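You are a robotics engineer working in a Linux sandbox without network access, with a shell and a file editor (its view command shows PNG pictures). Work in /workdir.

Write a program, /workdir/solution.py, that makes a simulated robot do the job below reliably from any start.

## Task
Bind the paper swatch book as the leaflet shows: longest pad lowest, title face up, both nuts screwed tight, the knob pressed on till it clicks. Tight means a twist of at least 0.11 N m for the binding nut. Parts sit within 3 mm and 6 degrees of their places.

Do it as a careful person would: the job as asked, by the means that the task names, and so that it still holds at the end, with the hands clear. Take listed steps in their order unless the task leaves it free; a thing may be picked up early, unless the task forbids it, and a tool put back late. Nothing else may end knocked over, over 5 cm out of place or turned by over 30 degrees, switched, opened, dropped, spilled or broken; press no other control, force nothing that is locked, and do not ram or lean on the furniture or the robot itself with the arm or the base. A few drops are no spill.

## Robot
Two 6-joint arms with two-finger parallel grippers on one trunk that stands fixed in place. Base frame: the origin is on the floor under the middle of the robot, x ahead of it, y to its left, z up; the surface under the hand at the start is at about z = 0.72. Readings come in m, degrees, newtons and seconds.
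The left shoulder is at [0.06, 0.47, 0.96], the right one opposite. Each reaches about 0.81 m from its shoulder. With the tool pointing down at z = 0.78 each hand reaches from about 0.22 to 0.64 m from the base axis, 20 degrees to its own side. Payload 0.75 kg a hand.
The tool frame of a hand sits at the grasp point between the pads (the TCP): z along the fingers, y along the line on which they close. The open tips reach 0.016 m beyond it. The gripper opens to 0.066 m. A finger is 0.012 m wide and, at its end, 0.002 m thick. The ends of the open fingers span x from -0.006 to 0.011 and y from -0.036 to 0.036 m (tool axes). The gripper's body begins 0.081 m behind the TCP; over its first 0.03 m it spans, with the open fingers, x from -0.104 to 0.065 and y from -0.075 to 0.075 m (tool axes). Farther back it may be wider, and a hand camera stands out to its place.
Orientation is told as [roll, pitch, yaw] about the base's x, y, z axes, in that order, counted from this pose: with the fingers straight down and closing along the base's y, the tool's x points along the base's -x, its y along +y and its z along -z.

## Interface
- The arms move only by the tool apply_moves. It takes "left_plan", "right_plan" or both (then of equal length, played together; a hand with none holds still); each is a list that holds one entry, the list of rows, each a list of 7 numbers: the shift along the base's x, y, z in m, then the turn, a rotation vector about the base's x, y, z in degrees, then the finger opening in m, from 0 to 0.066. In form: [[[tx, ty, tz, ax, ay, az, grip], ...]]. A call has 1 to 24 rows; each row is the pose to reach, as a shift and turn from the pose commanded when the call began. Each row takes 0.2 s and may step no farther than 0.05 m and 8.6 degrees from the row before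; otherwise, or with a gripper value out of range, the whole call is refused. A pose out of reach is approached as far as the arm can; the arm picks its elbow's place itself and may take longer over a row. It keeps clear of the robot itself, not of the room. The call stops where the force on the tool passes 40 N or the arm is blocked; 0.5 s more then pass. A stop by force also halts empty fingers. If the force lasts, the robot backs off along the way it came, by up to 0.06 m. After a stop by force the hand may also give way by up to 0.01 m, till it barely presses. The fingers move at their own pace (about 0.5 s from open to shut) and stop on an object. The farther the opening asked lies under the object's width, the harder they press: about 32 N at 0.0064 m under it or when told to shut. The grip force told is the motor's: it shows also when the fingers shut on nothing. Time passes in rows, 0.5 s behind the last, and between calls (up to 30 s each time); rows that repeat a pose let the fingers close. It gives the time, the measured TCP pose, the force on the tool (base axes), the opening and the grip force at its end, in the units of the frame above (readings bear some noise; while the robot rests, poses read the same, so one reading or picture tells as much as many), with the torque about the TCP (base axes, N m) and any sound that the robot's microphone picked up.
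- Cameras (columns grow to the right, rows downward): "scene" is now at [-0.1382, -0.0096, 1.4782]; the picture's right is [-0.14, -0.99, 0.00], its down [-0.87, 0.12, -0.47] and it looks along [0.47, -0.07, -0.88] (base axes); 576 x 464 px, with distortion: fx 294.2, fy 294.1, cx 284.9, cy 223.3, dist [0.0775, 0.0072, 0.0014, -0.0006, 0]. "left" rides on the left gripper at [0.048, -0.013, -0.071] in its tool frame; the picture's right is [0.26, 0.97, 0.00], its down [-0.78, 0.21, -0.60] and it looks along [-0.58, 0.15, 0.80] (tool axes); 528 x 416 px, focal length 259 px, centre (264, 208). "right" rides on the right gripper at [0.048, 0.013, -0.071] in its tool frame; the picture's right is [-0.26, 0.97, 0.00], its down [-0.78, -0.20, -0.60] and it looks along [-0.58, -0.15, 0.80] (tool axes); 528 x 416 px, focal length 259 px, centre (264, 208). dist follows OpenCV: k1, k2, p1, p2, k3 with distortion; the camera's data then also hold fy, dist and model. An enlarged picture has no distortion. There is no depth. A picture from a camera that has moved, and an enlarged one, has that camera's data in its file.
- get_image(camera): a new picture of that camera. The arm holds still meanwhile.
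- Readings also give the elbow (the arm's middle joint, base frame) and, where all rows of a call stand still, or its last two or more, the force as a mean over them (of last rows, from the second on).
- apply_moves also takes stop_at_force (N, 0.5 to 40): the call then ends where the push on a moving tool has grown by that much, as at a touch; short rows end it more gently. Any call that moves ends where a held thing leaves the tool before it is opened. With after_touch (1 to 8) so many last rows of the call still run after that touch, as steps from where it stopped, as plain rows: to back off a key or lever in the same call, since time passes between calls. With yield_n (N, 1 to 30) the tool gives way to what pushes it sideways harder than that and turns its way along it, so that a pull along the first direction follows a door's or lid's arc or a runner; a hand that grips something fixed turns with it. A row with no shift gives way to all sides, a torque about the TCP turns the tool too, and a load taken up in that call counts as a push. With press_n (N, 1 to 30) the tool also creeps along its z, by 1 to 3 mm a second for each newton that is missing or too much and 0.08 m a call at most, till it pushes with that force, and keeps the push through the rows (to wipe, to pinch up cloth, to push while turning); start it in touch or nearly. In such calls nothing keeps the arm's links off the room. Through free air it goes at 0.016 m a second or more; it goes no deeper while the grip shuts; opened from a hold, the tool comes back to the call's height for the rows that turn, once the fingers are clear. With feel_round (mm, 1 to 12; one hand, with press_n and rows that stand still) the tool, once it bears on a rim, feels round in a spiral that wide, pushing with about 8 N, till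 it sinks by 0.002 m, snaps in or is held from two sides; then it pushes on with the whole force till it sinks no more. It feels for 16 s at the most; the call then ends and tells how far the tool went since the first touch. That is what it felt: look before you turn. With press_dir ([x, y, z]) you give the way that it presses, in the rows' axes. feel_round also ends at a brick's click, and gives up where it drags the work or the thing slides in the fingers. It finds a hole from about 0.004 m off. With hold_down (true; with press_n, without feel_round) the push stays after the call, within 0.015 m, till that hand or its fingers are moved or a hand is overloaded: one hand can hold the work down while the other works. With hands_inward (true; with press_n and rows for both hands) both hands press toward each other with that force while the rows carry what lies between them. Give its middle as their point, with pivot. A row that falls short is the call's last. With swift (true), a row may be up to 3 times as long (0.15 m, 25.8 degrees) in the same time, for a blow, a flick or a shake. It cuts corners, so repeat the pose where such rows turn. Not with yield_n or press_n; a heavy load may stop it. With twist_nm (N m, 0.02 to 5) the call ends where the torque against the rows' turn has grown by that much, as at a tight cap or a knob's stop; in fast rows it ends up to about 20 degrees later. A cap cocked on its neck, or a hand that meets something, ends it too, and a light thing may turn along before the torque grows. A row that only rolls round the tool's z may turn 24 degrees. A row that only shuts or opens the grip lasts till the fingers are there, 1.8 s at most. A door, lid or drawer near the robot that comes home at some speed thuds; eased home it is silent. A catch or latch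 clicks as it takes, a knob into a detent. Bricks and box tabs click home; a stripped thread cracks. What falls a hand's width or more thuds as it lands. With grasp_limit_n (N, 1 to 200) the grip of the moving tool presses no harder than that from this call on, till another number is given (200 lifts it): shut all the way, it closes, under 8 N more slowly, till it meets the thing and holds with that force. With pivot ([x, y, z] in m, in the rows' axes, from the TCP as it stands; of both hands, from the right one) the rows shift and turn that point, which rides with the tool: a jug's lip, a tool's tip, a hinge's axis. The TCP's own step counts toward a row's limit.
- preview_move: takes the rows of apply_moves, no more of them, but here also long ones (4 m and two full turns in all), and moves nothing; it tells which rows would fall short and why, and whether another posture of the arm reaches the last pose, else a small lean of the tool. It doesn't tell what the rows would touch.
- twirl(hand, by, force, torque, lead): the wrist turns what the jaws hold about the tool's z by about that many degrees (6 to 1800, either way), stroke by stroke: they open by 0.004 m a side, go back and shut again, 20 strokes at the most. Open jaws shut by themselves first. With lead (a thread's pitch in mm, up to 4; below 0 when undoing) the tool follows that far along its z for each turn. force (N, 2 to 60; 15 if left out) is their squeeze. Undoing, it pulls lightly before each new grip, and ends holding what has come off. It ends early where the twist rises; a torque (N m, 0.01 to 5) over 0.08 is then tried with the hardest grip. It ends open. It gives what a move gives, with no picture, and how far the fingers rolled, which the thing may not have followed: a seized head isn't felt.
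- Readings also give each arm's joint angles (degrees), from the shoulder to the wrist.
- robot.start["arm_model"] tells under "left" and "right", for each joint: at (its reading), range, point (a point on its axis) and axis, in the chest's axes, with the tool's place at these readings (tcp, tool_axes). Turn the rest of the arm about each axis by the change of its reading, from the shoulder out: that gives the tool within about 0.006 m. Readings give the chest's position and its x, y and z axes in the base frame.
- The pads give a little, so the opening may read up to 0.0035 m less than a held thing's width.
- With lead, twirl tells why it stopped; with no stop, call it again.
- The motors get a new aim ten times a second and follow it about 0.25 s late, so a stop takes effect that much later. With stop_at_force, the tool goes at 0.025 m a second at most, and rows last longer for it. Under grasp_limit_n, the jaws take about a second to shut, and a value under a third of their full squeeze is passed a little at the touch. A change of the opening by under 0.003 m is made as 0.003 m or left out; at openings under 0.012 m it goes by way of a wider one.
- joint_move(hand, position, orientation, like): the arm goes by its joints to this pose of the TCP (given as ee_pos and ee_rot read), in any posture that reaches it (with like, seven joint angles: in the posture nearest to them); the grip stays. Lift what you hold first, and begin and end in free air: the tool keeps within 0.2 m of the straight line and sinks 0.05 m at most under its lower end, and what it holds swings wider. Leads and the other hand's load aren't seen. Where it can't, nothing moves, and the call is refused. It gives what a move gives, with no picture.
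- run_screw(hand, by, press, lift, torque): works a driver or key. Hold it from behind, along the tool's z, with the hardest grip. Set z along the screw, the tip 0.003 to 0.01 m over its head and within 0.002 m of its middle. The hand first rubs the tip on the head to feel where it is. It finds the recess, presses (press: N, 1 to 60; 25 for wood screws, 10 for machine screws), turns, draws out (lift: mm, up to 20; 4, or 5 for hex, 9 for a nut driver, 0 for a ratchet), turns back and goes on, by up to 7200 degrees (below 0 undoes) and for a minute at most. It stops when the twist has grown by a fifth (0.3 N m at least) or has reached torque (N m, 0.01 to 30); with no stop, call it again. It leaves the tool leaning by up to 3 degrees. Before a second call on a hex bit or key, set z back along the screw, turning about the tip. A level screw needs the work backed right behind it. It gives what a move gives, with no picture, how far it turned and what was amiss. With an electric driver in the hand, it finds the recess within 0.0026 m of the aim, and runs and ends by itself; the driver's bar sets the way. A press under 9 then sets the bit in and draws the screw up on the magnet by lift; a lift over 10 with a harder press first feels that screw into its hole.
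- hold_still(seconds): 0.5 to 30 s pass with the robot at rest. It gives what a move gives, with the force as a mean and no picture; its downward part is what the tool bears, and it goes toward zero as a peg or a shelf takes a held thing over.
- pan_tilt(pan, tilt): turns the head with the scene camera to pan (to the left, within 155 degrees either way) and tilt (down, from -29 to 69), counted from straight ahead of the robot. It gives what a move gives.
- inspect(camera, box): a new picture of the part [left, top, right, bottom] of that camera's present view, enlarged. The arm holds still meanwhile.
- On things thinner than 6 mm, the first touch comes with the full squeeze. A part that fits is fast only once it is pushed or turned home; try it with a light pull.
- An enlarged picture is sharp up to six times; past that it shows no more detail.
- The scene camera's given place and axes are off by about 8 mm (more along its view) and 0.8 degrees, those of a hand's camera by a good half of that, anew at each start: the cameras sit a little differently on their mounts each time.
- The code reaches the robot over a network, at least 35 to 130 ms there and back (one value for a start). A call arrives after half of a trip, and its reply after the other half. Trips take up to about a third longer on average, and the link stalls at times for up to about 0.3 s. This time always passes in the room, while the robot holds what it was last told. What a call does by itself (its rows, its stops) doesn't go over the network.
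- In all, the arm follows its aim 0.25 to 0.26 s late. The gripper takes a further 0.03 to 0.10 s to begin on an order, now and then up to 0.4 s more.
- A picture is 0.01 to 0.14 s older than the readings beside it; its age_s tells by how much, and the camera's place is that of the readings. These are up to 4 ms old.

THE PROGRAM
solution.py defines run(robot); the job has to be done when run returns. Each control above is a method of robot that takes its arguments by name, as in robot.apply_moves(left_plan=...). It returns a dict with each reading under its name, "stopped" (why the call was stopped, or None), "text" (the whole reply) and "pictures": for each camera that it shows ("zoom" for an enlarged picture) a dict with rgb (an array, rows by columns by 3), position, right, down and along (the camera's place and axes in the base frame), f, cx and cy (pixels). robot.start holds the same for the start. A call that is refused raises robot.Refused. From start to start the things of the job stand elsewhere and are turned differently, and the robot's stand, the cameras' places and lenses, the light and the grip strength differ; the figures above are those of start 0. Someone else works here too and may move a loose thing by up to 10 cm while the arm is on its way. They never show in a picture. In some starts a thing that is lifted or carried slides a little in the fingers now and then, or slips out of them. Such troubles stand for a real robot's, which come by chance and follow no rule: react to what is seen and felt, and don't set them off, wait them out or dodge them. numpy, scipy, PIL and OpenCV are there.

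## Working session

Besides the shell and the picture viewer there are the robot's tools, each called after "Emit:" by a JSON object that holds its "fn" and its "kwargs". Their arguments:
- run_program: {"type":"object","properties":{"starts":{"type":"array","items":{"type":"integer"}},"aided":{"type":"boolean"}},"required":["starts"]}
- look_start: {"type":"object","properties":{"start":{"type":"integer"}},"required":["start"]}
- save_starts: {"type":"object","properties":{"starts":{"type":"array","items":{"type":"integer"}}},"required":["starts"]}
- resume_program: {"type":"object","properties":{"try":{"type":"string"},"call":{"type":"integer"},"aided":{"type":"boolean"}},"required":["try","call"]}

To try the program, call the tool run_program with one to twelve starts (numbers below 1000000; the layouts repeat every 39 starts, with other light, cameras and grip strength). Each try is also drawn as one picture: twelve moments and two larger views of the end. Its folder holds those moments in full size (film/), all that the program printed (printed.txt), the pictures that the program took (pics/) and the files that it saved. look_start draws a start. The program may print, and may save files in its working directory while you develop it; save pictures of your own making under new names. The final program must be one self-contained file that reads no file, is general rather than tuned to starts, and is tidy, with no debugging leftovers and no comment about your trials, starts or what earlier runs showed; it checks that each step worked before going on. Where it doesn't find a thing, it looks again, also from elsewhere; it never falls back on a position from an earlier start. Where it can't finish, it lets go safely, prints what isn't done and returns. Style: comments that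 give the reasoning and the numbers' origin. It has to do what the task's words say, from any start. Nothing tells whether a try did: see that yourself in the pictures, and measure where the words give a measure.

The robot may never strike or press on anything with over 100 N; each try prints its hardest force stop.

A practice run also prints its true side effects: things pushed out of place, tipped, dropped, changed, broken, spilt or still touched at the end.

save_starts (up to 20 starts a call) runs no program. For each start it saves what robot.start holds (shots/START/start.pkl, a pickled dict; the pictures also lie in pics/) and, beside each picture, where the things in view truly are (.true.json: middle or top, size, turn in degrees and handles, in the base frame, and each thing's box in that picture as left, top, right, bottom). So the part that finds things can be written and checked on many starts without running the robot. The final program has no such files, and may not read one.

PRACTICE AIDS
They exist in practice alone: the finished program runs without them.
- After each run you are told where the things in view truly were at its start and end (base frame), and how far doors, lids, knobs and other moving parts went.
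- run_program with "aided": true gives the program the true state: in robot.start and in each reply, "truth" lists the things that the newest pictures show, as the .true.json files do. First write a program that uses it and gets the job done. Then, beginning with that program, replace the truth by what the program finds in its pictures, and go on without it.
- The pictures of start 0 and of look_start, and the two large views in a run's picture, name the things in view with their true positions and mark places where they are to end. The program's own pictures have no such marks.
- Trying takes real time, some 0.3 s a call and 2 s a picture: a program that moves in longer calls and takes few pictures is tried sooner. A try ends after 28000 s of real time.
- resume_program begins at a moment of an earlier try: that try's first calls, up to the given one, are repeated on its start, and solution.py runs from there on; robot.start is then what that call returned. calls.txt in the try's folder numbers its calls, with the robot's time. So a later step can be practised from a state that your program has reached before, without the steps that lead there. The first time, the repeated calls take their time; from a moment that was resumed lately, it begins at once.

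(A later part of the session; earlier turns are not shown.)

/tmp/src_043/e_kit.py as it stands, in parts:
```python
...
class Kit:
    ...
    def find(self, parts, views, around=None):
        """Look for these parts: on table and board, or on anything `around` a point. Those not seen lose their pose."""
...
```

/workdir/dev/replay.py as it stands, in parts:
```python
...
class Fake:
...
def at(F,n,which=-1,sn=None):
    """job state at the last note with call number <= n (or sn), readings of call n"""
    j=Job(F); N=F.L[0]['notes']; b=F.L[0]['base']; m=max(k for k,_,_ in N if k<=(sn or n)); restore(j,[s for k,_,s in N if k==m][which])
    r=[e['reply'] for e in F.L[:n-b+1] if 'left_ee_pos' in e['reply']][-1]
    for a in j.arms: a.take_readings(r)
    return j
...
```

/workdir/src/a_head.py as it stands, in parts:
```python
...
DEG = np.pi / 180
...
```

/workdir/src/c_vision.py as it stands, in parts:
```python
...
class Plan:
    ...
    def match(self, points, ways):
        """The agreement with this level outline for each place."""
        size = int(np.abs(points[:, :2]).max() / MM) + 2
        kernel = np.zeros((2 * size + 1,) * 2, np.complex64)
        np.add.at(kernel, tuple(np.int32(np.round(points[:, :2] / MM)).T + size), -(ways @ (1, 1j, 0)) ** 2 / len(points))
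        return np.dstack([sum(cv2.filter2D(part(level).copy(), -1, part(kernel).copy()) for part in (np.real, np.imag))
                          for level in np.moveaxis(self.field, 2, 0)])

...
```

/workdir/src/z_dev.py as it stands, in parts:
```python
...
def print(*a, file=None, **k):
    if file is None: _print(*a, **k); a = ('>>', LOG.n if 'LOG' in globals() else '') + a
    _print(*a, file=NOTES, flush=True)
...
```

```bash
cd /workdir; for s in 22 23 27; do echo == $s; grep -n ">>" runs/044_start$s/notes.txt | cut -c1-170 | head -40; done; cat dev/t35.py dev/t41.py
```

```text
== 22
13:>> 111 111 STOPPED on purpose: drop of the 142 mm pad
14:>> 111 the 142 mm pad is no longer between the fingers; trying again
65:>> 398 the 142 mm pad does not go on; trying again
116:>> 691 the 142 mm pad does not go on; trying again
167:>> 937 the 142 mm pad does not go on; trying again
218:>> 1200 the 142 mm pad does not go on; trying again
269:>> 1483 the 142 mm pad does not go on; trying again
320:>> 1765 the 142 mm pad does not go on; trying again
371:>> 2037 the 142 mm pad does not go on; trying again
422:>> 2268 the 142 mm pad does not go on; trying again
473:>> 2541 the 142 mm pad does not go on; trying again
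524:>> 2799 the 142 mm pad does not go on; trying again
575:>> 3090 the 142 mm pad does not go on; trying again
576:>> 3090 Stopped: the 142 mm pad could not be fitted.
578:>> 3108 Not done: the 142 mm pad is not fitted, the 134 mm pad is not fitted, the 126 mm pad is not fitted, the 118 mm pad is not fitted, the 110 mm pad is not fitted
579:>> 3108 cpu 93
== 23
6:>> 55 55 STOPPED on purpose: drop of the 142 mm pad
7:>> 55 the 142 mm pad is no longer between the fingers; trying again
29:>> 127 127 STOPPED on purpose: drop of the 134 mm pad
30:>> 127 the 134 mm pad is no longer between the fingers; trying again
39:>> 157 the place for the 134 mm pad is not seen; trying again
48:>> 178 the place for the 134 mm pad is not seen; trying again
57:>> 203 the place for the 134 mm pad is not seen; trying again
66:>> 226 the place for the 134 mm pad is not seen; trying again
75:>> 251 the place for the 134 mm pad is not seen; trying again
84:>> 273 the place for the 134 mm pad is not seen; trying again
93:>> 293 the place for the 134 mm pad is not seen; trying again
102:>> 315 the place for the 134 mm pad is not seen; trying again
111:>> 335 the place for the 134 mm pad is not seen; trying again
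120:>> 355 the place for the 134 mm pad is not seen; trying again
129:>> 373 the place for the 134 mm pad is not seen; trying again
130:>> 373 Stopped: the 134 mm pad could not be fitted.
132:>> 384 Not done: the 134 mm pad is not fitted, the 126 mm pad is not fitted, the 118 mm pad is not fitted, the 110 mm pad is not fitted, the 102 mm pad is not fitted,
133:>> 384 cpu 74
== 27
12:>> 84 84 STOPPED on purpose: drop of the 142 mm pad
13:>> 84 the 142 mm pad is no longer between the fingers; trying again
49:>> 174 174 STOPPED on purpose: drop of the 126 mm pad
50:>> 174 the 126 mm pad is no longer between the fingers; trying again
59:>> 202 the place for the 126 mm pad is not seen; trying again
61:>> 206 something keeps the right hand from coming down; trying again
63:>> 210 something keeps the right hand from coming down; trying again
65:>> 214 something keeps the right hand from coming down; trying again
99:>> 312 312 STOPPED on purpose: drop of the 118 mm pad
100:>> 312 the 118 mm pad is no longer between the fingers; trying again
131:>> 397 the 110 mm pad does not seem to lie flat in its place; trying again
133:>> 406 Stopped: no way found to bring the 110 mm pad to its place.
134:>> 410 Not done: the 110 mm pad is not fitted, the 102 mm pad is not fitted, the 94 mm pad is not fitted, the 86 mm pad is not fitted, the 78 mm pad is not fitted, th
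135:>> 410 cpu 74
exec(open('/workdir/dev/replay.py').read())
np.set_printoptions(precision=1,suppress=True,linewidth=200)
F=Fake(sys.argv[1],False); a,b=int(sys.argv[2]),int(sys.argv[3]); base=F.L[0]['base']; names=sys.argv[4].split(',')
for n in range(a,min(b+1,len(F.L)+base)):
    e=F.L[n-base]; r=e['reply']; k=e['k']
    T=' '.join('%s%s t%d y%d'%(t['name'][:3],[round(x*1e3) for x in t['centre']],t['tilt'],t['yaw']) for t in r.get('truth',[]) if any(w in t['name'] for w in names) and t['centre'][2]>float(sys.argv[5]))
    if 'left_ee_pos' not in r: print(n,e['fn'],T); continue
    j=at(F,n); arm=j.arms['right_plan' in k or k.get('hand')=='right']
    print(n,arm.name[0],arm.tool(TIPS)*1e3,'F',arm.reading('ft_force'),'w%.1f'%(arm.reading('grip_width')*1e3),T,r.get('heard',''))
import pickle,sys,glob,numpy as np
# the true end state of runs
for d in sorted(sum((glob.glob('/workdir/runs/'+a+'*') for a in sys.argv[1:]),[])):
    try: L=pickle.load(open(d+'/log.pkl','rb'))
    except Exception: print(d,'no log'); continue
    T=[e['reply']['truth'] for e in L if e['reply'].get('truth')]
    T=max(T[-4:],key=len) if T else []
    b=[t for t in T if t['name']=='posted back cover']
    z=lambda w:[round(t['centre'][2]*1e3)-700 for t in T if w in t['name'] and 'centre' in t]
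    print(d.split('/')[-1],len(L),'pads',z('swatch pad'),'cover',z('front cover'),'strip',z('strip'),'nuts',z('nut'),'knob',z('knob'))
```

```bash
cd /workdir; sed -n 1,66p runs/044_start22/notes.txt | cut -c1-190; python3 dev/t35.py 044_start22 95 180 "142,back" 0 | cut -c1-170 | grep -v "^[0-9]* . \[.*w65" | head -70
```

```text
52 search knob None 3
58 search knob None 3
64 search knob None 3
70 search knob None 3
76 search knob None 3
85 search knob None 3
94 search knob [485.8 -488.4 731.0|-0.0 -0.0 -0.0] 3
94 plan 142 mm l(451,95,742 y-1|x-80 h0 l35 lo-2.5 o66 c0.0) l(409,-187,738 y-91|x-80 h0 l35 lo-2.5 o66 c1.2)
100 confirm 142 mm [449.6 95.9 741.3|-0.0 -0.0 -0.5] 0.93
106 confirm 142 mm [449.7 95.8 741.2|-0.0 -0.0 -0.6] 0.98
108 confirm 142 mm [449.4 95.9 740.9|-0.0 -0.0 -0.5] 1.00
110 grip 142 mm 50.8mm [-2.6 2.6 -1.2|0.3 0.2 0.1]
>> 111 111 STOPPED on purpose: drop of the 142 mm pad
>> 111 the 142 mm pad is no longer between the fingers; trying again
122 search 142 mm [428.7 124.2 741.7|-1.2 2.0 53.8] 3
122 plan 142 mm r(429,124,742 y54|x-4 h0 l35 lo-2.5 o66 c3.1) r(513,-129,741 y-1|x-4 h0 l35 lo-2.5 o66 c0.0)
127 confirm 142 mm [429.2 122.5 743.6|-1.6 1.3 53.9] 0.92
143 confirm 142 mm [428.8 121.9 743.1|-2.3 0.9 53.9] 0.94
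146 confirm 142 mm [429.3 121.8 743.1|-2.3 0.9 53.7] 0.96
148 grip 142 mm 51.2mm [2.2 3.5 5.4|0.4 -0.4 0.3]
151 held 142 mm [492.2 -131.2 797.1|1.7 1.6 -1.5] 0.88 [-1.0 -0.1 -0.2|2.4 1.6 -0.7]
151 book 142 mm [512.4 -129.3 732.1|0.0 -0.0 -0.7] 0.93 0.68
167 hover [ 3.3 -1.8 4.7] [ 2.5 -2.8 0.6]
168 touched [ 4. -2.9 0.3] [-5.3, -4.8, 5.2]
171 entered 142 mm False [ 4.6 -3.5 0.8] [0.4, -0.1, 3.4]
185 hover [ 3.3 -1.1 6.1] [ 2.5 -2.1 2.1]
186 touched [ 3.3 -2.1 0.4] [-5.7, -5.5, 6.4]
189 entered 142 mm False [ 3.4 -3.2 0.9] [-0.1, 1.5, 3.2]
204 hover [ 4.1 -1.5 6. ] [ 4. -2.5 2. ]
205 touched [ 4. -2.8 0.4] [-6.7, -6.2, 4.6]
208 entered 142 mm False [ 4.2 -3.4 0.5] [-1.5, -2.2, 2.1]
212 held 142 mm [491.7 -131.1 801.1|-1.9 -2.6 -2.0] 0.95 [0.0 0.2 0.0|-1.7 -2.4 -0.8]
212 book 142 mm [513.0 -129.9 731.8|0.0 -0.0 -1.2] 0.91 0.48
227 hover [ 4.4 -1.6 6.6] [ 3.5 -2.6 2.6]
228 touched [ 4.5 -3.7 0.3] [-5.8, -5.7, 6.2]
231 entered 142 mm False [ 4.7 -3.9 0.5] [-2.4, -0.6, 2.8]
246 hover [ 3.1 -2.1 6.2] [ 2.3 -2.3 2.2]
247 touched [ 3. -3.6 0. ] [-6.6, -6.2, 6.3]
250 entered 142 mm False [ 2.9 -4.4 0.3] [-2.0, -1.4, 2.7]
265 hover [ 3.2 -1.7 5.9] [ 2.4 -3.3 1.9]
266 touched [ 3.1 -3.9 0.1] [-5.6, -5.4, 4.9]
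269 entered 142 mm False [ 3.4 -5.  0.3] [-3.9, -2.4, 3.7]
273 held 142 mm [491.6 -131.7 800.9|-0.2 -0.5 -1.7] 0.95 [-0.0 0.0 0.1|-0.0 -0.2 0.1]
273 book 142 mm [513.1 -129.8 732.2|0.0 -0.0 -1.0] 0.96 0.69
289 hover [ 4.9 -1.1 6.6] [ 3.4 -2.1 2.6]
290 touched [ 4.5 -3.2 -0.3] [-4.4, -2.3, 3.8]
293 entered 142 mm False [ 4.6 -3.6 -0.1] [-2.2, -2.0, 2.9]
309 hover [ 3.3 -1.6 7.1] [ 3.2 -1.8 3.1]
310 touched [ 2.5 -4. -0.4] [-6.5, -5.3, 6.7]
313 entered 142 mm False [ 3.1 -5.3 -0.1] [-2.1, -1.6, 3.0]
329 hover [ 2.1 -0.6 6.3] [ 1.9 -2.2 2.2]
330 touched [ 1. -2.8 -0.7] [-5.7, -4.0, 5.8]
333 entered 142 mm False [ 1. -3.3 -0.4] [-0.1, -0.1, 3.0]
337 held 142 mm [492.3 -132.0 800.7|-0.3 -0.5 -1.3] 0.96 [-0.0 0.0 0.1|0.0 -0.3 0.1]
337 book 142 mm [513.1 -129.9 731.6|0.0 -0.0 -0.9] 0.97 0.57
353 hover [ 5.1 -1.9 6.6] [ 3.6 -2.1 2.6]
354 touched [ 4.7 -4.6 0.2] [-5.6, -4.2, 8.0]
357 entered 142 mm False [ 4.9 -5.5 0.5] [-2.6, -0.2, 2.1]
373 hover [ 3. -2.9 4.5] [ 1.4 -4.5 0.4]
374 touched [ 3.2 -4.9 0.3] [-6.0, -5.9, 7.5]
377 entered 142 mm False [ 3.4 -6.7 0.4] [-1.6, -1.6, 3.4]
393 hover [ 3.6 -1.7 5.4] [ 2.7 -2.6 1.3]
394 touched [ 3.6 -3.5 0.1] [-7.5, -6.2, 7.2]
397 entered 142 mm False [ 3.6 -3.6 0.3] [-4.1, -1.9, 3.5]
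>> 398 the 142 mm pad does not go on; trying again
402 held 142 mm [433.0 -62.3 759.7|-0.1 -0.9 89.3] 0.99 [-0.0 -0.0 0.2|0.0 -0.3 0.1]
100 get_image pos[440, -125, 758] t0 y-90
106 get_image pos[440, -125, 758] t0 y-90
108 get_image pos[440, -125, 758] t0 y-90
109 l [371.4  92.3 741.8] F [-0.6, 0.1, 2.5] w51.4 pos[440, -125, 758] t0 y-90 
110 l [372.1  94.2 742.2] F [-2.1, 4.0, 3.4] w50.8 pos[440, -125, 758] t0 y-90 
111 l [383.5  66.5 809.5] F [-2.9, 2.7, -1.3] w0.0 pos[440, -125, 758] t0 y-90 
112 l [383.5  66.5 809.4] F [-0.8, 0.4, -0.6] w8.0 pos[440, -125, 758] t0 y-90 
113 l [385.   63.8 840.2] F [-1.3, 0.4, -4.9] w8.0 pos[440, -125, 758] t0 y-90 
114 l [385.8  61.4 842.8] F [-0.1, -0.9, -4.4] w8.0 pos[440, -125, 758] t0 y-90 
115 l [384.6  64.5 840.4] F [3.8, -6.3, -0.8] w8.0 pos[440, -125, 758] t0 y-90 
116 l [404.1  93.9 845.1] F [-0.2, 0.6, -1.6] w8.0 pos[440, -125, 758] t0 y-90 
118 get_image pos[440, -125, 758] t0 y-90
120 get_image pos[440, -125, 758] t0 y-90
122 get_image pos[440, -125, 758] t0 y-90
127 get_image pos[440, -125, 758] t0 y-90
143 get_image pos[440, -125, 758] t0 y-90
146 get_image pos[440, -125, 758] t0 y-90
147 r [429.  114.7 738.6] F [-3.4, -6.7, 2.1] w51.7 pos[440, -125, 758] t0 y-90 
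148 r [428.4 114.5 738.5] F [-6.7, -10.3, 2.9] w51.2 pos[440, -125, 758] t0 y-90 
149 r [ 487.1 -131.   792.3] F [0.4, 0.7, 2.6] w51.2 pos[440, -125, 758] t0 y-90 
150 inspect pos[440, -125, 758] t0 y-90
151 get_image pos[440, -125, 758] t0 y-90
152 r [ 512.  -131.2  795.1] F [-5.8, -6.2, 1.6] w51.2 pos[440, -125, 758] t0 y-90 
153 r [ 512.3 -131.3  790. ] F [1.3, 0.0, 1.6] w51.2 pos[440, -125, 758] t0 y-90 
154 r [ 511.2 -130.5  796.5] F [5.3, 5.4, -5.8] w51.2 pos[440, -125, 758] t0 y-90 
155 r [ 511.7 -132.1  788.2] F [-0.9, 0.2, 3.1] w51.2 pos[440, -125, 758] t0 y-90 
156 r [ 513.4 -129.3  799.7] F [1.6, 1.4, -4.5] w51.2 pos[440, -125, 758] t0 y-90 
157 r [ 511.4 -130.1  790.5] F [0.9, 0.3, 3.2] w51.2 pos[440, -125, 758] t0 y-90 
158 r [ 510.5 -130.7  795.6] F [6.1, 5.8, -4.9] w51.2 pos[440, -125, 758] t0 y-90 
159 r [ 510.7 -131.5  789.3] F [-4.2, -4.7, 3.6] w51.2 pos[440, -125, 758] t0 y-90 
160 r [ 513.3 -128.5  800. ] F [-0.2, 0.0, -5.0] w51.2 pos[440, -125, 758] t0 y-90 
161 r [ 511.4 -130.3  791.2] F [0.3, 0.6, 2.1] w51.2 pos[440, -125, 758] t0 y-90 
162 r [ 509.2 -132.2  796.5] F [4.5, 4.6, -5.4] w51.2 pos[440, -125, 758] t0 y-90 
163 r [ 513.4 -127.3  793.8] F [-5.4, -5.3, 2.9] w51.2 pos[440, -125, 758] t0 y-90 
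164 r [ 511.4 -129.3  797.6] F [6.8, 6.4, -5.7] w51.2 pos[440, -125, 758] t0 y-90 
165 r [ 510.5 -131.7  790.1] F [0.6, -0.2, 3.0] w51.2 pos[440, -125, 758] t0 y-90 
166 r [ 512.9 -127.   802. ] F [0.2, 0.4, -4.9] w51.2 pos[440, -125, 758] t0 y-90 
167 r [ 510.7 -131.2  789.5] F [0.4, 1.0, 2.8] w51.2 pos[440, -125, 758] t0 y-90 
168 r [ 511.4 -132.3  785.2] F [-5.3, -4.8, 5.2] w51.2 pos[440, -125, 758] t0 y-90 
169 r [ 511.3 -132.8  785.3] F [-1.9, -2.4, 4.4] w51.2 pos[440, -125, 758] t0 y-90 
170 r [ 511.5 -132.8  785.3] F [-0.1, 0.9, 7.4] w51.2 pos[440, -125, 758] t0 y-90 
171 r [ 512.  -132.9  785.7] F [0.4, -0.1, 3.4] w51.2 pos[440, -125, 758] t0 y-90 
172 r [ 509.4 -133.1  796.2] F [5.7, 4.7, -5.9] w51.2 pos[440, -125, 758] t0 y-90 
173 r [ 514.  -128.9  794.4] F [-3.6, -5.5, 3.2] w51.2 pos[440, -125, 758] t0 y-90 
174 r [ 511.3 -130.1  790.6] F [1.6, 1.0, 3.9] w51.2 pos[440, -125, 758] t0 y-90 
175 r [ 509.9 -130.8  796.9] F [5.1, 7.4, -5.0] w51.2 pos[440, -125, 758] t0 y-90 
176 r [ 513.6 -127.7  793.7] F [-4.1, -6.1, 2.7] w51.2 pos[440, -125, 758] t0 y-90 
177 r [ 511.5 -130.4  797.7] F [6.3, 6.9, -4.7] w51.2 pos[440, -125, 758] t0 y-90 
178 r [ 510.5 -131.8  790.2] F [0.8, -0.1, 2.6] w51.2 pos[440, -125, 758] t0 y-90 
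179 r [ 513.3 -128.1  800.6] F [-0.8, -0.4, -5.8] w51.2 pos[440, -125, 758] t0 y-90 
180 r [ 510.9 -130.3  790.5] F [0.6, -0.1, 2.7] w51.2 pos[440, -125, 758] t0 y-90 
```

```bash
cd /workdir; cat > dev/t42.py <<'E'
# joint-level: command minus reached, per call
exec(open('/workdir/dev/replay.py').read())
F=Fake(sys.argv[1],False); a,b=int(sys.argv[2]),int(sys.argv[3])
for n,name,s in F.L[0]['notes']:
    if a<=n<=b:
        j=at(F,n); arm=j.active
        if arm is None: continue
        print(n,name,arm.name[0],'q',arm.q/DEG,'cmd-q',(arm.command-arm.q)/DEG,'lag-',arm.lag[0]/DEG,'lag+',arm.lag[1]/DEG)
E
python3 dev/t42.py 044_start22 94 250 | cut -c1-230
```

```text
94 search r q [-24.06  18.33 108.44  24.36  32.57 131.76] cmd-q [-0.3  -1.19  1.09  1.27  0.09 -1.88] lag- [-0.04 -1.18 -1.   -0.27 -0.18 -0.38] lag+ [ 0.32 -0.38 -0.01  0.09  0.04  0.42]
94 plan r q [-24.06  18.33 108.44  24.36  32.57 131.76] cmd-q [-0.3  -1.19  1.09  1.27  0.09 -1.88] lag- [-0.04 -1.18 -1.   -0.27 -0.18 -0.38] lag+ [ 0.32 -0.38 -0.01  0.09  0.04  0.42]
100 confirm l q [ 62.    34.29 104.3  -52.73  39.13 -77.53] cmd-q [ 0.18  0.11 -0.53 -0.51 -0.16  0.84] lag- [-0.17 -1.15 -1.15 -0.21 -0.14 -0.43] lag+ [ 0.21 -0.32  0.01  0.16  0.08  0.4 ]
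106 confirm l q [ 62.2   36.87 104.45 -55.41  37.73 -73.89] cmd-q [ 0.39 -0.    0.01 -0.39  0.08  0.61] lag- [-0.17 -1.41 -1.06 -0.19 -0.06 -0.38] lag+ [ 0.36 -0.09  0.07  0.15  0.15  0.4 ]
108 confirm l q [ 62.27  39.03 103.98 -58.28  36.88 -70.76] cmd-q [-0.14 -0.17 -0.87  0.34 -0.01 -0.07] lag- [-0.17 -1.41 -1.06 -0.19 -0.06 -0.38] lag+ [ 0.36 -0.09  0.07  0.15  0.15  0.4 ]
110 grip l q [ 62.12  39.2  103.6  -57.89  36.93 -71.21] cmd-q [ 0.01 -0.33 -0.49 -0.04 -0.07  0.39] lag- [-0.17 -1.41 -1.06 -0.19 -0.06 -0.38] lag+ [ 0.36 -0.09  0.07  0.15  0.15  0.4 ]
122 search l q [  61.83   26.12   96.2   -18.23   39.78 -137.8 ] cmd-q [-0.08 -0.64 -0.84 -0.04 -0.14 -0.15] lag- [-0.17 -1.42 -1.06 -0.21 -0.06 -0.38] lag+ [ 0.37 -0.09  0.06  0.15  0.15  0.4 ]
122 plan l q [  61.83   26.12   96.2   -18.23   39.78 -137.8 ] cmd-q [-0.08 -0.64 -0.84 -0.04 -0.14 -0.15] lag- [-0.17 -1.42 -1.06 -0.21 -0.06 -0.38] lag+ [ 0.37 -0.09  0.06  0.15  0.15  0.4 ]
127 confirm r q [  59.14   62.05   47.67   -5.45   37.33 -168.93] cmd-q [ 0.37  0.14 -1.52  1.05  0.61 -0.46] lag- [-0.04 -1.18 -1.   -0.27 -0.18 -0.38] lag+ [ 0.32 -0.38 -0.01  0.09  0.04  0.42]
143 confirm r q [  59.2    63.49   47.94   -6.13   35.38 -168.57] cmd-q [ 0.81  0.01 -1.89  0.64  0.23 -0.22] lag- [-0.04 -1.9  -1.32 -0.27  0.   -0.43] lag+ [ 0.6  -0.01 -0.25  0.35  0.08  0.42]
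146 confirm r q [  59.48   65.23   47.76   -7.68   33.99 -167.12] cmd-q [ 0.79 -0.25 -1.85  0.56  0.54 -0.45] lag- [-0.04 -1.9  -1.32 -0.27  0.   -0.43] lag+ [ 0.6  -0.01 -0.25  0.35  0.08  0.42]
148 grip r q [  59.53   65.21   47.65   -7.88   34.35 -167.01] cmd-q [ 0.73 -0.24 -1.74  0.76  0.18 -0.57] lag- [-0.04 -1.9  -1.32 -0.27  0.   -0.43] lag+ [ 0.6  -0.01 -0.25  0.35  0.08  0.42]
151 held r q [ 48.92  37.8   92.87 -48.23  35.29 -91.46] cmd-q [ 0.62 -0.46  0.62 -0.68 -0.9   1.4 ] lag- [-0.04 -1.9  -1.32 -0.27  0.   -0.43] lag+ [ 0.6  -0.01 -0.25  0.35  0.08  0.42]
151 book r q [ 48.92  37.8   92.87 -48.23  35.29 -91.46] cmd-q [ 0.62 -0.46  0.62 -0.68 -0.9   1.4 ] lag- [-0.04 -1.9  -1.32 -0.27  0.   -0.43] lag+ [ 0.6  -0.01 -0.25  0.35  0.08  0.42]
167 hover r q [ 47.66  40.91  88.4  -50.21  36.56 -92.64] cmd-q [ 0.86 -0.68  0.65 -0.51 -1.01  0.86] lag- [ 0.09 -2.13 -1.2  -0.35 -0.4  -0.14] lag+ [ 0.6  -0.6   0.33  0.12 -0.15  0.61]
168 touched r q [ 47.65  41.67  87.81 -50.11  37.09 -92.74] cmd-q [ 0.36 -0.3   0.15 -0.21 -0.8   0.33] lag- [ 0.09 -2.13 -1.2  -0.35 -0.4  -0.14] lag+ [ 0.6  -0.6   0.33  0.12 -0.15  0.61]
171 entered r q [ 47.66  41.74  87.62 -50.19  37.49 -92.95] cmd-q [ 0.33 -0.67  0.53 -0.03 -0.67  0.45] lag- [ 0.09 -2.13 -1.2  -0.35 -0.4  -0.14] lag+ [ 0.6  -0.6   0.33  0.12 -0.15  0.61]
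185 hover r q [ 47.66  40.77  88.27 -49.75  36.64 -93.13] cmd-q [ 0.86 -0.59  0.8  -0.97 -1.09  1.35] lag- [ 0.09 -2.24 -1.2  -0.38 -0.4  -0.13] lag+ [ 0.6  -0.6   0.35 -0.02 -0.15  0.61]
186 touched r q [ 47.7   41.61  87.86 -49.93  37.   -93.16] cmd-q [ 0.31 -0.24 -0.02 -0.02 -0.63  0.27] lag- [ 0.09 -2.24 -1.2  -0.38 -0.4  -0.13] lag+ [ 0.6  -0.6   0.35 -0.02 -0.15  0.61]
189 entered r q [ 47.74  41.61  87.82 -50.12  37.44 -93.4 ] cmd-q [ 0.31 -0.6   0.39 -0.01 -0.72  0.48] lag- [ 0.09 -2.24 -1.2  -0.38 -0.4  -0.13] lag+ [ 0.6  -0.6   0.35 -0.02 -0.15  0.61]
204 hover r q [ 47.66  40.87  88.28 -50.37  36.66 -92.58] cmd-q [ 0.92 -0.7   0.05 -0.4  -1.11  0.93] lag- [ 0.09 -2.15 -1.08 -0.32 -0.4  -0.13] lag+ [ 0.6  -0.6   0.17 -0.04 -0.15  0.61]
205 touched r q [ 47.66  41.65  87.9  -50.35  37.01 -92.81] cmd-q [ 0.35 -0.2  -0.08 -0.19 -0.63  0.47] lag- [ 0.09 -2.15 -1.08 -0.32 -0.4  -0.13] lag+ [ 0.6  -0.6   0.17 -0.04 -0.15  0.61]
208 entered r q [ 47.73  41.77  87.66 -50.27  37.56 -93.13] cmd-q [ 0.28 -0.71  0.41 -0.26 -0.82  0.56] lag- [ 0.09 -2.15 -1.08 -0.32 -0.4  -0.13] lag+ [ 0.6  -0.6   0.17 -0.04 -0.15  0.61]
212 held r q [ 49.88  37.81  93.   -51.6   37.01 -89.21] cmd-q [ 0.91 -2.    0.52 -0.42 -0.93  0.93] lag- [ 0.09 -2.15 -1.08 -0.32 -0.4  -0.13] lag+ [ 0.6  -0.6   0.17 -0.04 -0.15  0.61]
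212 book r q [ 49.88  37.81  93.   -51.6   37.01 -89.21] cmd-q [ 0.91 -2.    0.52 -0.42 -0.93  0.93] lag- [ 0.09 -2.15 -1.08 -0.32 -0.4  -0.13] lag+ [ 0.6  -0.6   0.17 -0.04 -0.15  0.61]
227 hover r q [ 46.44  40.14  88.42 -45.84  34.83 -96.92] cmd-q [ 0.83 -0.5   0.48  0.18 -0.99  0.4 ] lag- [ 0.1  -2.11 -0.96 -0.29 -0.4  -0.13] lag+ [ 0.6  -0.51  0.2  -0.06 -0.15  0.6 ]
228 touched r q [ 46.45  41.01  88.08 -46.2   35.29 -96.81] cmd-q [ 0.35 -0.14 -0.04  0.18 -0.74  0.13] lag- [ 0.1  -2.11 -0.96 -0.29 -0.4  -0.13] lag+ [ 0.6  -0.51  0.2  -0.06 -0.15  0.6 ]
231 entered r q [ 46.53  41.12  87.89 -46.35  35.7  -97.07] cmd-q [ 0.27 -0.62  0.39 -0.02 -0.68  0.49] lag- [ 0.1  -2.11 -0.96 -0.29 -0.4  -0.13] lag+ [ 0.6  -0.51  0.2  -0.06 -0.15  0.6 ]
246 hover r q [ 46.43  40.05  88.48 -45.14  34.96 -97.25] cmd-q [ 0.79 -0.56  0.74 -0.51 -1.21  0.77] lag- [ 0.1  -2.24 -0.96 -0.26 -0.4  -0.13] lag+ [ 0.6  -0.58  0.35 -0.03 -0.15  0.61]
247 touched r q [ 46.46  41.01  87.77 -44.73  35.77 -97.87] cmd-q [ 0.33 -0.33  0.4  -0.55 -1.09  0.85] lag- [ 0.1  -2.24 -0.96 -0.26 -0.4  -0.13] lag+ [ 0.6  -0.58  0.35 -0.03 -0.15  0.61]
250 entered r q [ 46.56  41.1   87.52 -44.71  36.47 -98.12] cmd-q [ 0.25 -0.67  0.6  -0.17 -0.97  0.49] lag- [ 0.1  -2.24 -0.96 -0.26 -0.4  -0.13] lag+ [ 0.6  -0.58  0.35 -0.03 -0.15  0.61]
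```

```bash
cd /workdir; cat > /tmp/t12.py <<'E'
import pickle,sys,re,glob,collections
L=pickle.load(open('/workdir/runs/044_start22/log.pkl','rb'))
print(L[60]['reply'].keys())
for n in range(45,95):
    e=L[n]; r=e['reply']
    if 'left_ee_pos' in r:
        t=r['text']; 
        print(n,e['fn'],list(e['k'])[0],len(list(e['k'].values())[0][0]) if e['fn']=='apply_moves' else '', t[:t.find('time_s')][:260].replace('\n',' | '))
E
python3 /tmp/t12.py
```

```text
dict_keys(['stopped', 'text', 'taken', 'truth', 'pictures'])
45 apply_moves right_plan 24 
46 apply_moves right_plan 24 
47 apply_moves right_plan 6 
49 apply_moves right_plan 9 
51 apply_moves right_plan 10 
53 apply_moves right_plan 15 
55 apply_moves right_plan 9 
57 apply_moves right_plan 11 
59 apply_moves right_plan 16 
61 apply_moves right_plan 9 
63 apply_moves right_plan 11 
65 apply_moves right_plan 16 
67 apply_moves right_plan 9 
69 apply_moves right_plan 11 
71 apply_moves right_plan 16 
73 apply_moves right_plan 10 
75 apply_moves right_plan 12 
77 apply_moves right_plan 24 
78 apply_moves right_plan 24 
79 apply_moves right_plan 4 
80 apply_moves left_plan 12 
82 apply_moves left_plan 9 
84 apply_moves left_plan 10 
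86 apply_moves left_plan 12 
87 apply_moves right_plan 24 
88 apply_moves right_plan 24 
89 apply_moves right_plan 3 
91 apply_moves right_plan 9 
93 apply_moves right_plan 10 
```

```bash
cd /workdir; cat > /tmp/t12.py <<'E'
import pickle,sys,re,glob,collections
L=pickle.load(open('/workdir/runs/044_start22/log.pkl','rb'))
print(L[59]['reply'].keys()); print(L[59]['reply']['text'])
C=collections.Counter(); ex={}
for d in sorted(glob.glob('/workdir/runs/04[1-4]*')):
    try: L=pickle.load(open(d+'/log.pkl','rb'))
    except Exception: continue
    for n,e in enumerate(L):
        r=e['reply']
        if 'left_ee_pos' in r and n:
            for ln in r['text'].split('\n'):
                if re.match(r'(left_|right_|time_s|chest|head)',ln): continue
                k=re.sub(r'-?[\d.]+','#',ln)[:110]; C[k]+=1; ex.setdefault(k,[]).append((d[-11:],n))
for k,c in C.most_common(25): print(c,k,ex[k][:6] if c<200 else '')
E
python3 /tmp/t12.py
```

```text
dict_keys(['stopped', 'text', 'time_s', 'left_ee_pos', 'left_ee_rot', 'left_ft_force', 'left_ft_torque', 'left_grip_width', 'left_finger_force', 'left_joint angles', 'left_elbow', 'right_ee_pos', 'right_ee_rot', 'right_ft_force', 'right_ft_torque', 'right_grip_width', 'right_finger_force', 'right_joint angles', 'right_elbow', "right joints allow a turn about the tool's z of", 'chest position', 'chest axes', 'head pan, tilt', 'truth', 'pictures'])
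time_s: 101.7
left_ee_pos: [0.2628, 0.4095, 0.9667]
left_ee_rot: [0.2, 8.3, -165.2]
left_ft_force: [0.6, 0.2, 0.5]
left_ft_torque: [-0.03, -0.03, 0.03]
left_grip_width: 0.0659
left_finger_force: 0.1
left_joint angles: [21.0, -30.5, 0.0, 136.8, -5.2, 66.8, -142.5]
left_elbow: [-0.0341, 0.506, 1.249]
right_ee_pos: [0.3602, -0.2286, 0.8658]
right_ee_rot: [0.1, 25.6, -114.7]
right_ft_force: [-1.7, -2.3, 2.4]
right_ft_torque: [0.01, 0.12, 0.1]
right_grip_width: 0.0659
right_finger_force: 0.0
right_joint angles: [31.7, 6.2, 0.0, 127.1, 30.3, 28.1, 121.8]
right_elbow: [0.138, -0.4218, 1.2519]
right joints allow a turn about the tool's z of: [50.0, -290.0]
chest position: [-0.0001, -0.0001, 0.9598]
chest axes: [[1.0, 0.0, 0.0], [0.0, 1.0, 0.0], [0.0, 0.0, 1.0]]
head pan, tilt: [-13.9, 44.3]
10716 right joints allow a turn about the tool's z of: [#, #] 
2256 left joints allow a turn about the tool's z of: [#, #] 
6 heard: snap [('/041_start8', 1012), ('042_start36', 513), ('/043_start2', 1018), ('/043_start3', 980), ('/043_start4', 902), ('044_start24', 1025)]
4 right hand out of reach, approached as far as the arm can: row # (row #: the arm would meet the robot's body;  [('041_start20', 897), ('/043_start7', 545), ('044_start19', 1125), ('044_start22', 49)]
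2 stopped in row # (right hand): the held thing left the tool; the commanded pose is now the measured one [('041_start31', 217), ('/043_start7', 498)]
1 left hand out of reach, approached as far as the arm can: row # (row #: the arm would meet the robot's body; s [('044_start22', 82)]
1 stopped in row # (left hand): the held thing left the tool; the commanded pose is now the measured one [('044_start24', 623)]
```

```bash
cd /workdir; cat > /tmp/t12.py <<'E'
import pickle,sys,re,glob,collections
for d,n in [('041_start20', 897), ('043_start7', 545), ('044_start19', 1125), ('044_start22', 49),('044_start22', 82)]:
    L=pickle.load(open('/workdir/runs/'+d+'/log.pkl','rb'))
    r=L[n]['reply']; print(d,n,r.keys() if n==49 else '',r['stopped'],[l for l in r['text'].split('\n') if 'reach' in l])
    a=list(L[n]['k'])[0][:-5]
    print('   ',len(L[n]['k'][a+'_plan'][0]),[x for x in L[n-2]['reply'].get(a+'_ee_pos',[])],r[a+'_ee_pos'],r[a+'_joint angles'],[round(x,3) for x in L[n]['k'][a+'_plan'][0][-1]])
E
python3 /tmp/t12.py
```

```text
041_start20 897  None ["right hand out of reach, approached as far as the arm can: row 17 (row 17: the arm would meet the robot's body; short by 0.006 m and 0.0 degrees)"]
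    19 [0.5846, -0.5656, 0.8602] [0.2714, -0.4516, 0.872] [-14.8, -25.5, 0.0, 159.2, 39.2, 34.6, 102.9] [-0.323, 0.115, 0.005, -0.695, -2.265, 17.909, 0.022]
043_start7 545  None ["right hand out of reach, approached as far as the arm can: row 17 (row 17: the arm would meet the robot's body; short by 0.004 m and 0.0 degrees)"]
    19 [0.582, -0.563, 0.8596] [0.2674, -0.4467, 0.8724] [-14.5, -26.1, 0.0, 159.6, 39.6, 35.8, 99.9] [-0.323, 0.116, 0.004, -0.172, -2.591, 17.927, 0.066]
044_start19 1125  None ["right hand out of reach, approached as far as the arm can: row 11 (row 11: the arm would meet the robot's body; short by 0.005 m and 1.0 degrees)"]
    11 [0.2806, -0.3346, 0.863] [0.2634, -0.4601, 0.8673] [-14.2, -27.0, 0.0, 160.3, 33.3, 32.8, 104.7] [-0.018, -0.127, -0.0, -0.151, 0.16, -27.475, 0.066]
044_start22 49 dict_keys(['stopped', 'text', 'time_s', 'left_ee_pos', 'left_ee_rot', 'left_ft_force', 'left_ft_torque', 'left_grip_width', 'left_finger_force', 'left_joint angles', 'left_elbow', 'right_ee_pos', 'right_ee_rot', 'right_ft_force', 'right_ft_torque', 'right_grip_width', 'right_finger_force', 'right_joint angles', 'right_elbow', 'right hand out of reach, approached as far as the arm can', "right joints allow a turn about the tool's z of", 'chest position', 'chest axes', 'head pan, tilt', 'truth', 'pictures']) None ["right hand out of reach, approached as far as the arm can: row 7 (row 7: the arm would meet the robot's body; short by 0.008 m and 1.0 degrees)"]
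    9 [0.3266, -0.5507, 0.8647] [0.2666, -0.4981, 0.867] [-25.5, -25.4, 0.0, 159.7, 36.2, 32.8, 104.3] [-0.066, 0.06, 0.0, -0.11, 0.013, 12.744, 0.066]
044_start22 82  None ["left hand out of reach, approached as far as the arm can: row 9 (row 9: the arm would meet the robot's body; short by 0.003 m and 0.0 degrees)"]
    9 [0.3193, 0.3634, 0.8633] [0.2493, 0.4212, 0.8633] [32.8, -26.4, 0.0, 160.4, -32.5, 35.1, -106.8] [-0.071, 0.059, -0.0, 0.127, 0.24, 9.994, 0.066]
```

```bash
cd /workdir; sed -n 1,40p runs/044_start23/notes.txt | cut -c1-190; python3 dev/t35.py 044_start23 50 135 "pad" 0 | python3 -c "
import sys,re
last=None
for l in sys.stdin:
    T=re.findall(r'swa\[[^\]]*\] t\d+ y-?\d+',l)
    head=l[:l.find('swa')]
    new=[t for t in T if last is not None and t not in last]
    last=(last or set())|set(T)
    if new: print(head[:60],new)
"
```

```text
44 plan 142 mm l(453,97,742 y-0|x-80 h0 l35 lo-2.5 o66 c0.0) l(412,-185,738 y-90|x-80 h0 l35 lo-2.5 o66 c1.1)
47 confirm 142 mm [451.9 97.5 742.5|-0.0 0.0 -0.2] 0.92
49 confirm 142 mm [452.1 97.7 742.4|-0.0 0.0 -0.1] 0.99
51 confirm 142 mm [452.0 97.6 742.3|-0.0 0.0 -0.1] 1.00
53 grip 142 mm 51.1mm [-1.6 1.7 -0.8|0.4 0.2 -0.3]
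>> 55 55 STOPPED on purpose: drop of the 142 mm pad
>> 55 the 142 mm pad is no longer between the fingers; trying again
67 search 142 mm [366.4 91.3 746.3|0.0 0.0 106.5] 3
67 plan 142 mm r(366,91,746 y106|x-4 h0 l30 lo-2.5 o66 c0.4) r(516,-126,742 y-0|x-4 h0 l30 lo-2.5 o66 c0.0)
72 confirm 142 mm [366.6 89.0 746.0|0.0 -0.0 106.5] 0.91
80 confirm 142 mm [367.0 88.9 746.2|0.0 -0.0 106.5] 0.95
82 confirm 142 mm [366.7 88.5 746.3|0.0 -0.0 106.6] 0.94
84 grip 142 mm 51.4mm [-1.6 2.2 0.8|0.5 0.1 0.1]
88 held 142 mm [491.8 -121.8 799.6|-0.4 -5.1 -0.6] 0.98 [-0.2 0.1 0.6|-0.7 -5.1 -0.7]
88 book 142 mm [514.8 -126.5 731.7|-0.0 -0.0 -0.2] 0.94 1.00
96 hover [1. 0.9 4.5] [0.1 0.1 0.5]
97 touched [-0.6 -1.1 -4.9] [-6.5, -6.5, 2.3]
97 entered 142 mm True [-0.6 -1.1 -4.9] [-6.5, -6.5, 2.3]
103 down 142 mm [ 1.4 -0.3 4.8] 3.4mm [-7.7, -6.5, 4.6]
106 seated 142 mm 1.00 [1.4 0.3 0.9|0.3 -0.7 -0.1]
106 fitted 142 mm
106 plan 134 mm r(444,-260,742 y-0|x-4 h0 l15 lo-2.5 o66 c0.0) r(515,-127,745 y-0|x-4 h0 l15 lo-2.5 o66 c0.0)
109 confirm 134 mm [442.6 -260.1 742.2|-0.0 -0.0 -0.2] 0.87
119 confirm 134 mm [442.7 -260.4 742.0|-0.0 -0.0 -0.2] 0.85
121 confirm 134 mm [442.5 -260.1 741.7|-0.0 -0.0 -0.2] 0.81
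123 grip 134 mm 51.4mm [0.2 1.7 0.5|0.2 -0.1 0.2]
126 held 134 mm [489.9 -128.8 795.8|-0.1 -3.2 -0.6] 0.98 [-0.2 0.2 0.5|0.2 -3.5 -0.4]
126 book 134 mm [515.1 -126.4 732.1|-0.0 -0.0 -0.4] 0.94 1.00
>> 127 127 STOPPED on purpose: drop of the 134 mm pad
>> 127 the 134 mm pad is no longer between the fingers; trying again
140 search 134 mm [498.8 -129.2 745.4|1.3 -1.2 -0.6] 3
140 plan 134 mm r(499,-129,745 y-1|x-4 h0 l15 lo-2.5 o66 c0.0) r(515,-126,746 y-0|x-4 h0 l15 lo-2.5 o66 c0.0)
144 confirm 134 mm [497.8 -128.9 744.7|0.9 -1.6 -0.6] 0.89
150 confirm 134 mm [497.7 -128.8 744.1|0.6 -1.4 -0.6] 0.87
152 confirm 134 mm [497.5 -129.0 744.9|0.8 -1.7 -0.5] 0.93
154 grip 134 mm 51.4mm [-1.6 -2.8 -0.3|-0.2 0.1 0.2]
157 held 134 mm [492.9 -127.2 797.2|-0.5 0.6 0.6] 0.96 [-0.0 0.2 -2.0|-0.7 0.9 1.0]
157 book 134 mm [510.5 -125.7 735.3|-0.0 -0.0 0.3] 0.40 1.00
>> 157 the place for the 134 mm pad is not seen; trying again
159 held 134 mm [473.4 -154.4 763.2|0.7 -0.1 -45.1] 0.94 [-0.0 -0.0 0.3|0.3 -0.1 -0.0]
52 l [373.3  96.1 743.3] F [-2.9, 5.6, 2.3] w51.4  ['swa[392, 95, 741] t0 y-89']
53 l [373.7  95.5 743.3] F [-2.1, 4.4, 3.4] w51.1  ['swa[392, 95, 741] t0 y-90']
54 l [384.4  51.5 825.9] F [-5.0, 8.0, 0.3] w51.1  ['swa[384, 68, 811] t43 y4']
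55 l [385.2  32.8 829.8] F [-5.0, 8.6, 0.3] w0.0  ['swa[381, 34, 745] t0 y17']
83 r [369.4  86.8 745.5] F [0.3, 0.1, 3.0] w51.8  ['swa[381, 34, 745] t0 y16']
84 r [369.5  86.9 745.5] F [0.9, 0.7, 2.3] w51.4  ['swa[382, 34, 745] t0 y16']
85 r [445.3 -48.9 768. ] F [7.5, 9.8, -4.2] w51.4  ['swa[450, -8, 803] t43 y159']
86 r [ 489.7 -121.9  798.2] F [0.7, 2.5, 2.6] w51.4  ['swa[432, -120, 794] t4 y-90']
87 inspect  ['swa[432, -120, 793] t4 y-90']
89 r [ 511.5 -124.7  799.1] F [-8.8, -6.8, 1.7] w51.4  ['swa[454, -123, 799] t1 y-90']
90 r [ 513.4 -123.2  792.9] F [-4.4, -5.7, 2.3] w51.4  ['swa[456, -122, 793] t1 y-90']
91 r [ 512.2 -124.9  792.9] F [6.7, 7.6, -3.8] w51.4  ['swa[455, -123, 793] t1 y-90']
92 r [ 514.4 -123.6  793.4] F [-2.9, -2.8, 2.2] w51.4  ['swa[457, -122, 793] t1 y-90']
93 r [ 513.  -125.4  792.9] F [5.2, 6.3, -3.2] w51.4  ['swa[456, -124, 793] t1 y-90']
94 r [ 515.4 -123.7  793.3] F [3.7, 4.1, 2.0] w51.4  ['swa[458, -122, 793] t1 y-90']
95 r [ 512.3 -127.1  791.9] F [4.3, 3.1, -5.1] w51.4  ['swa[455, -126, 792] t1 y-90']
97 r [ 512.  -127.7  783.5] F [-6.5, -6.5, 2.3] w51.4  ['swa[454, -126, 784] t1 y-90']
98 r [ 513.5 -126.8  776. ] F [-5.8, -6.4, 2.6] w51.4  ['swa[456, -125, 776] t1 y-90']
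99 r [ 513.  -126.1  768.8] F [-1.5, -1.3, 1.7] w51.4  ['swa[455, -125, 769] t1 y-90']
100 r [ 513.  -125.7  762.5] F [-1.0, -1.3, 2.5] w51.4  ['swa[455, -124, 763] t1 y-90']
101 r [ 512.9 -125.7  755.1] F [-1.5, -2.1, 3.0] w51.4  ['swa[455, -125, 755] t1 y-90']
102 r [ 512.4 -126.8  747.2] F [-3.3, -2.4, 2.6] w51.4  ['swa[455, -125, 748] t1 y-90']
103 r [ 514.1 -126.9  741.4] F [-7.7, -6.5, 4.6] w51.4  ['swa[456, -125, 741] t1 y-90']
104 r [ 514.5 -126.   741.5] F [2.0, 2.2, 0.4] w61.4  ['swa[456, -125, 737] t0 y-90']
122 r [ 438.  -261.9  740. ] F [1.7, 1.0, 4.5] w51.8  ['swa[386, -260, 741] t0 y-91']
124 r [ 485.7 -129.   793.7] F [-0.7, -1.0, 2.8] w51.4  ['swa[434, -127, 792] t2 y-90']
125 inspect  ['swa[434, -127, 792] t3 y-90']
127 r [ 496.1 -128.4  795.6] F [-8.5, -7.1, 1.3] w0.0  ['swa[442, -128, 741] t0 y-90']
```

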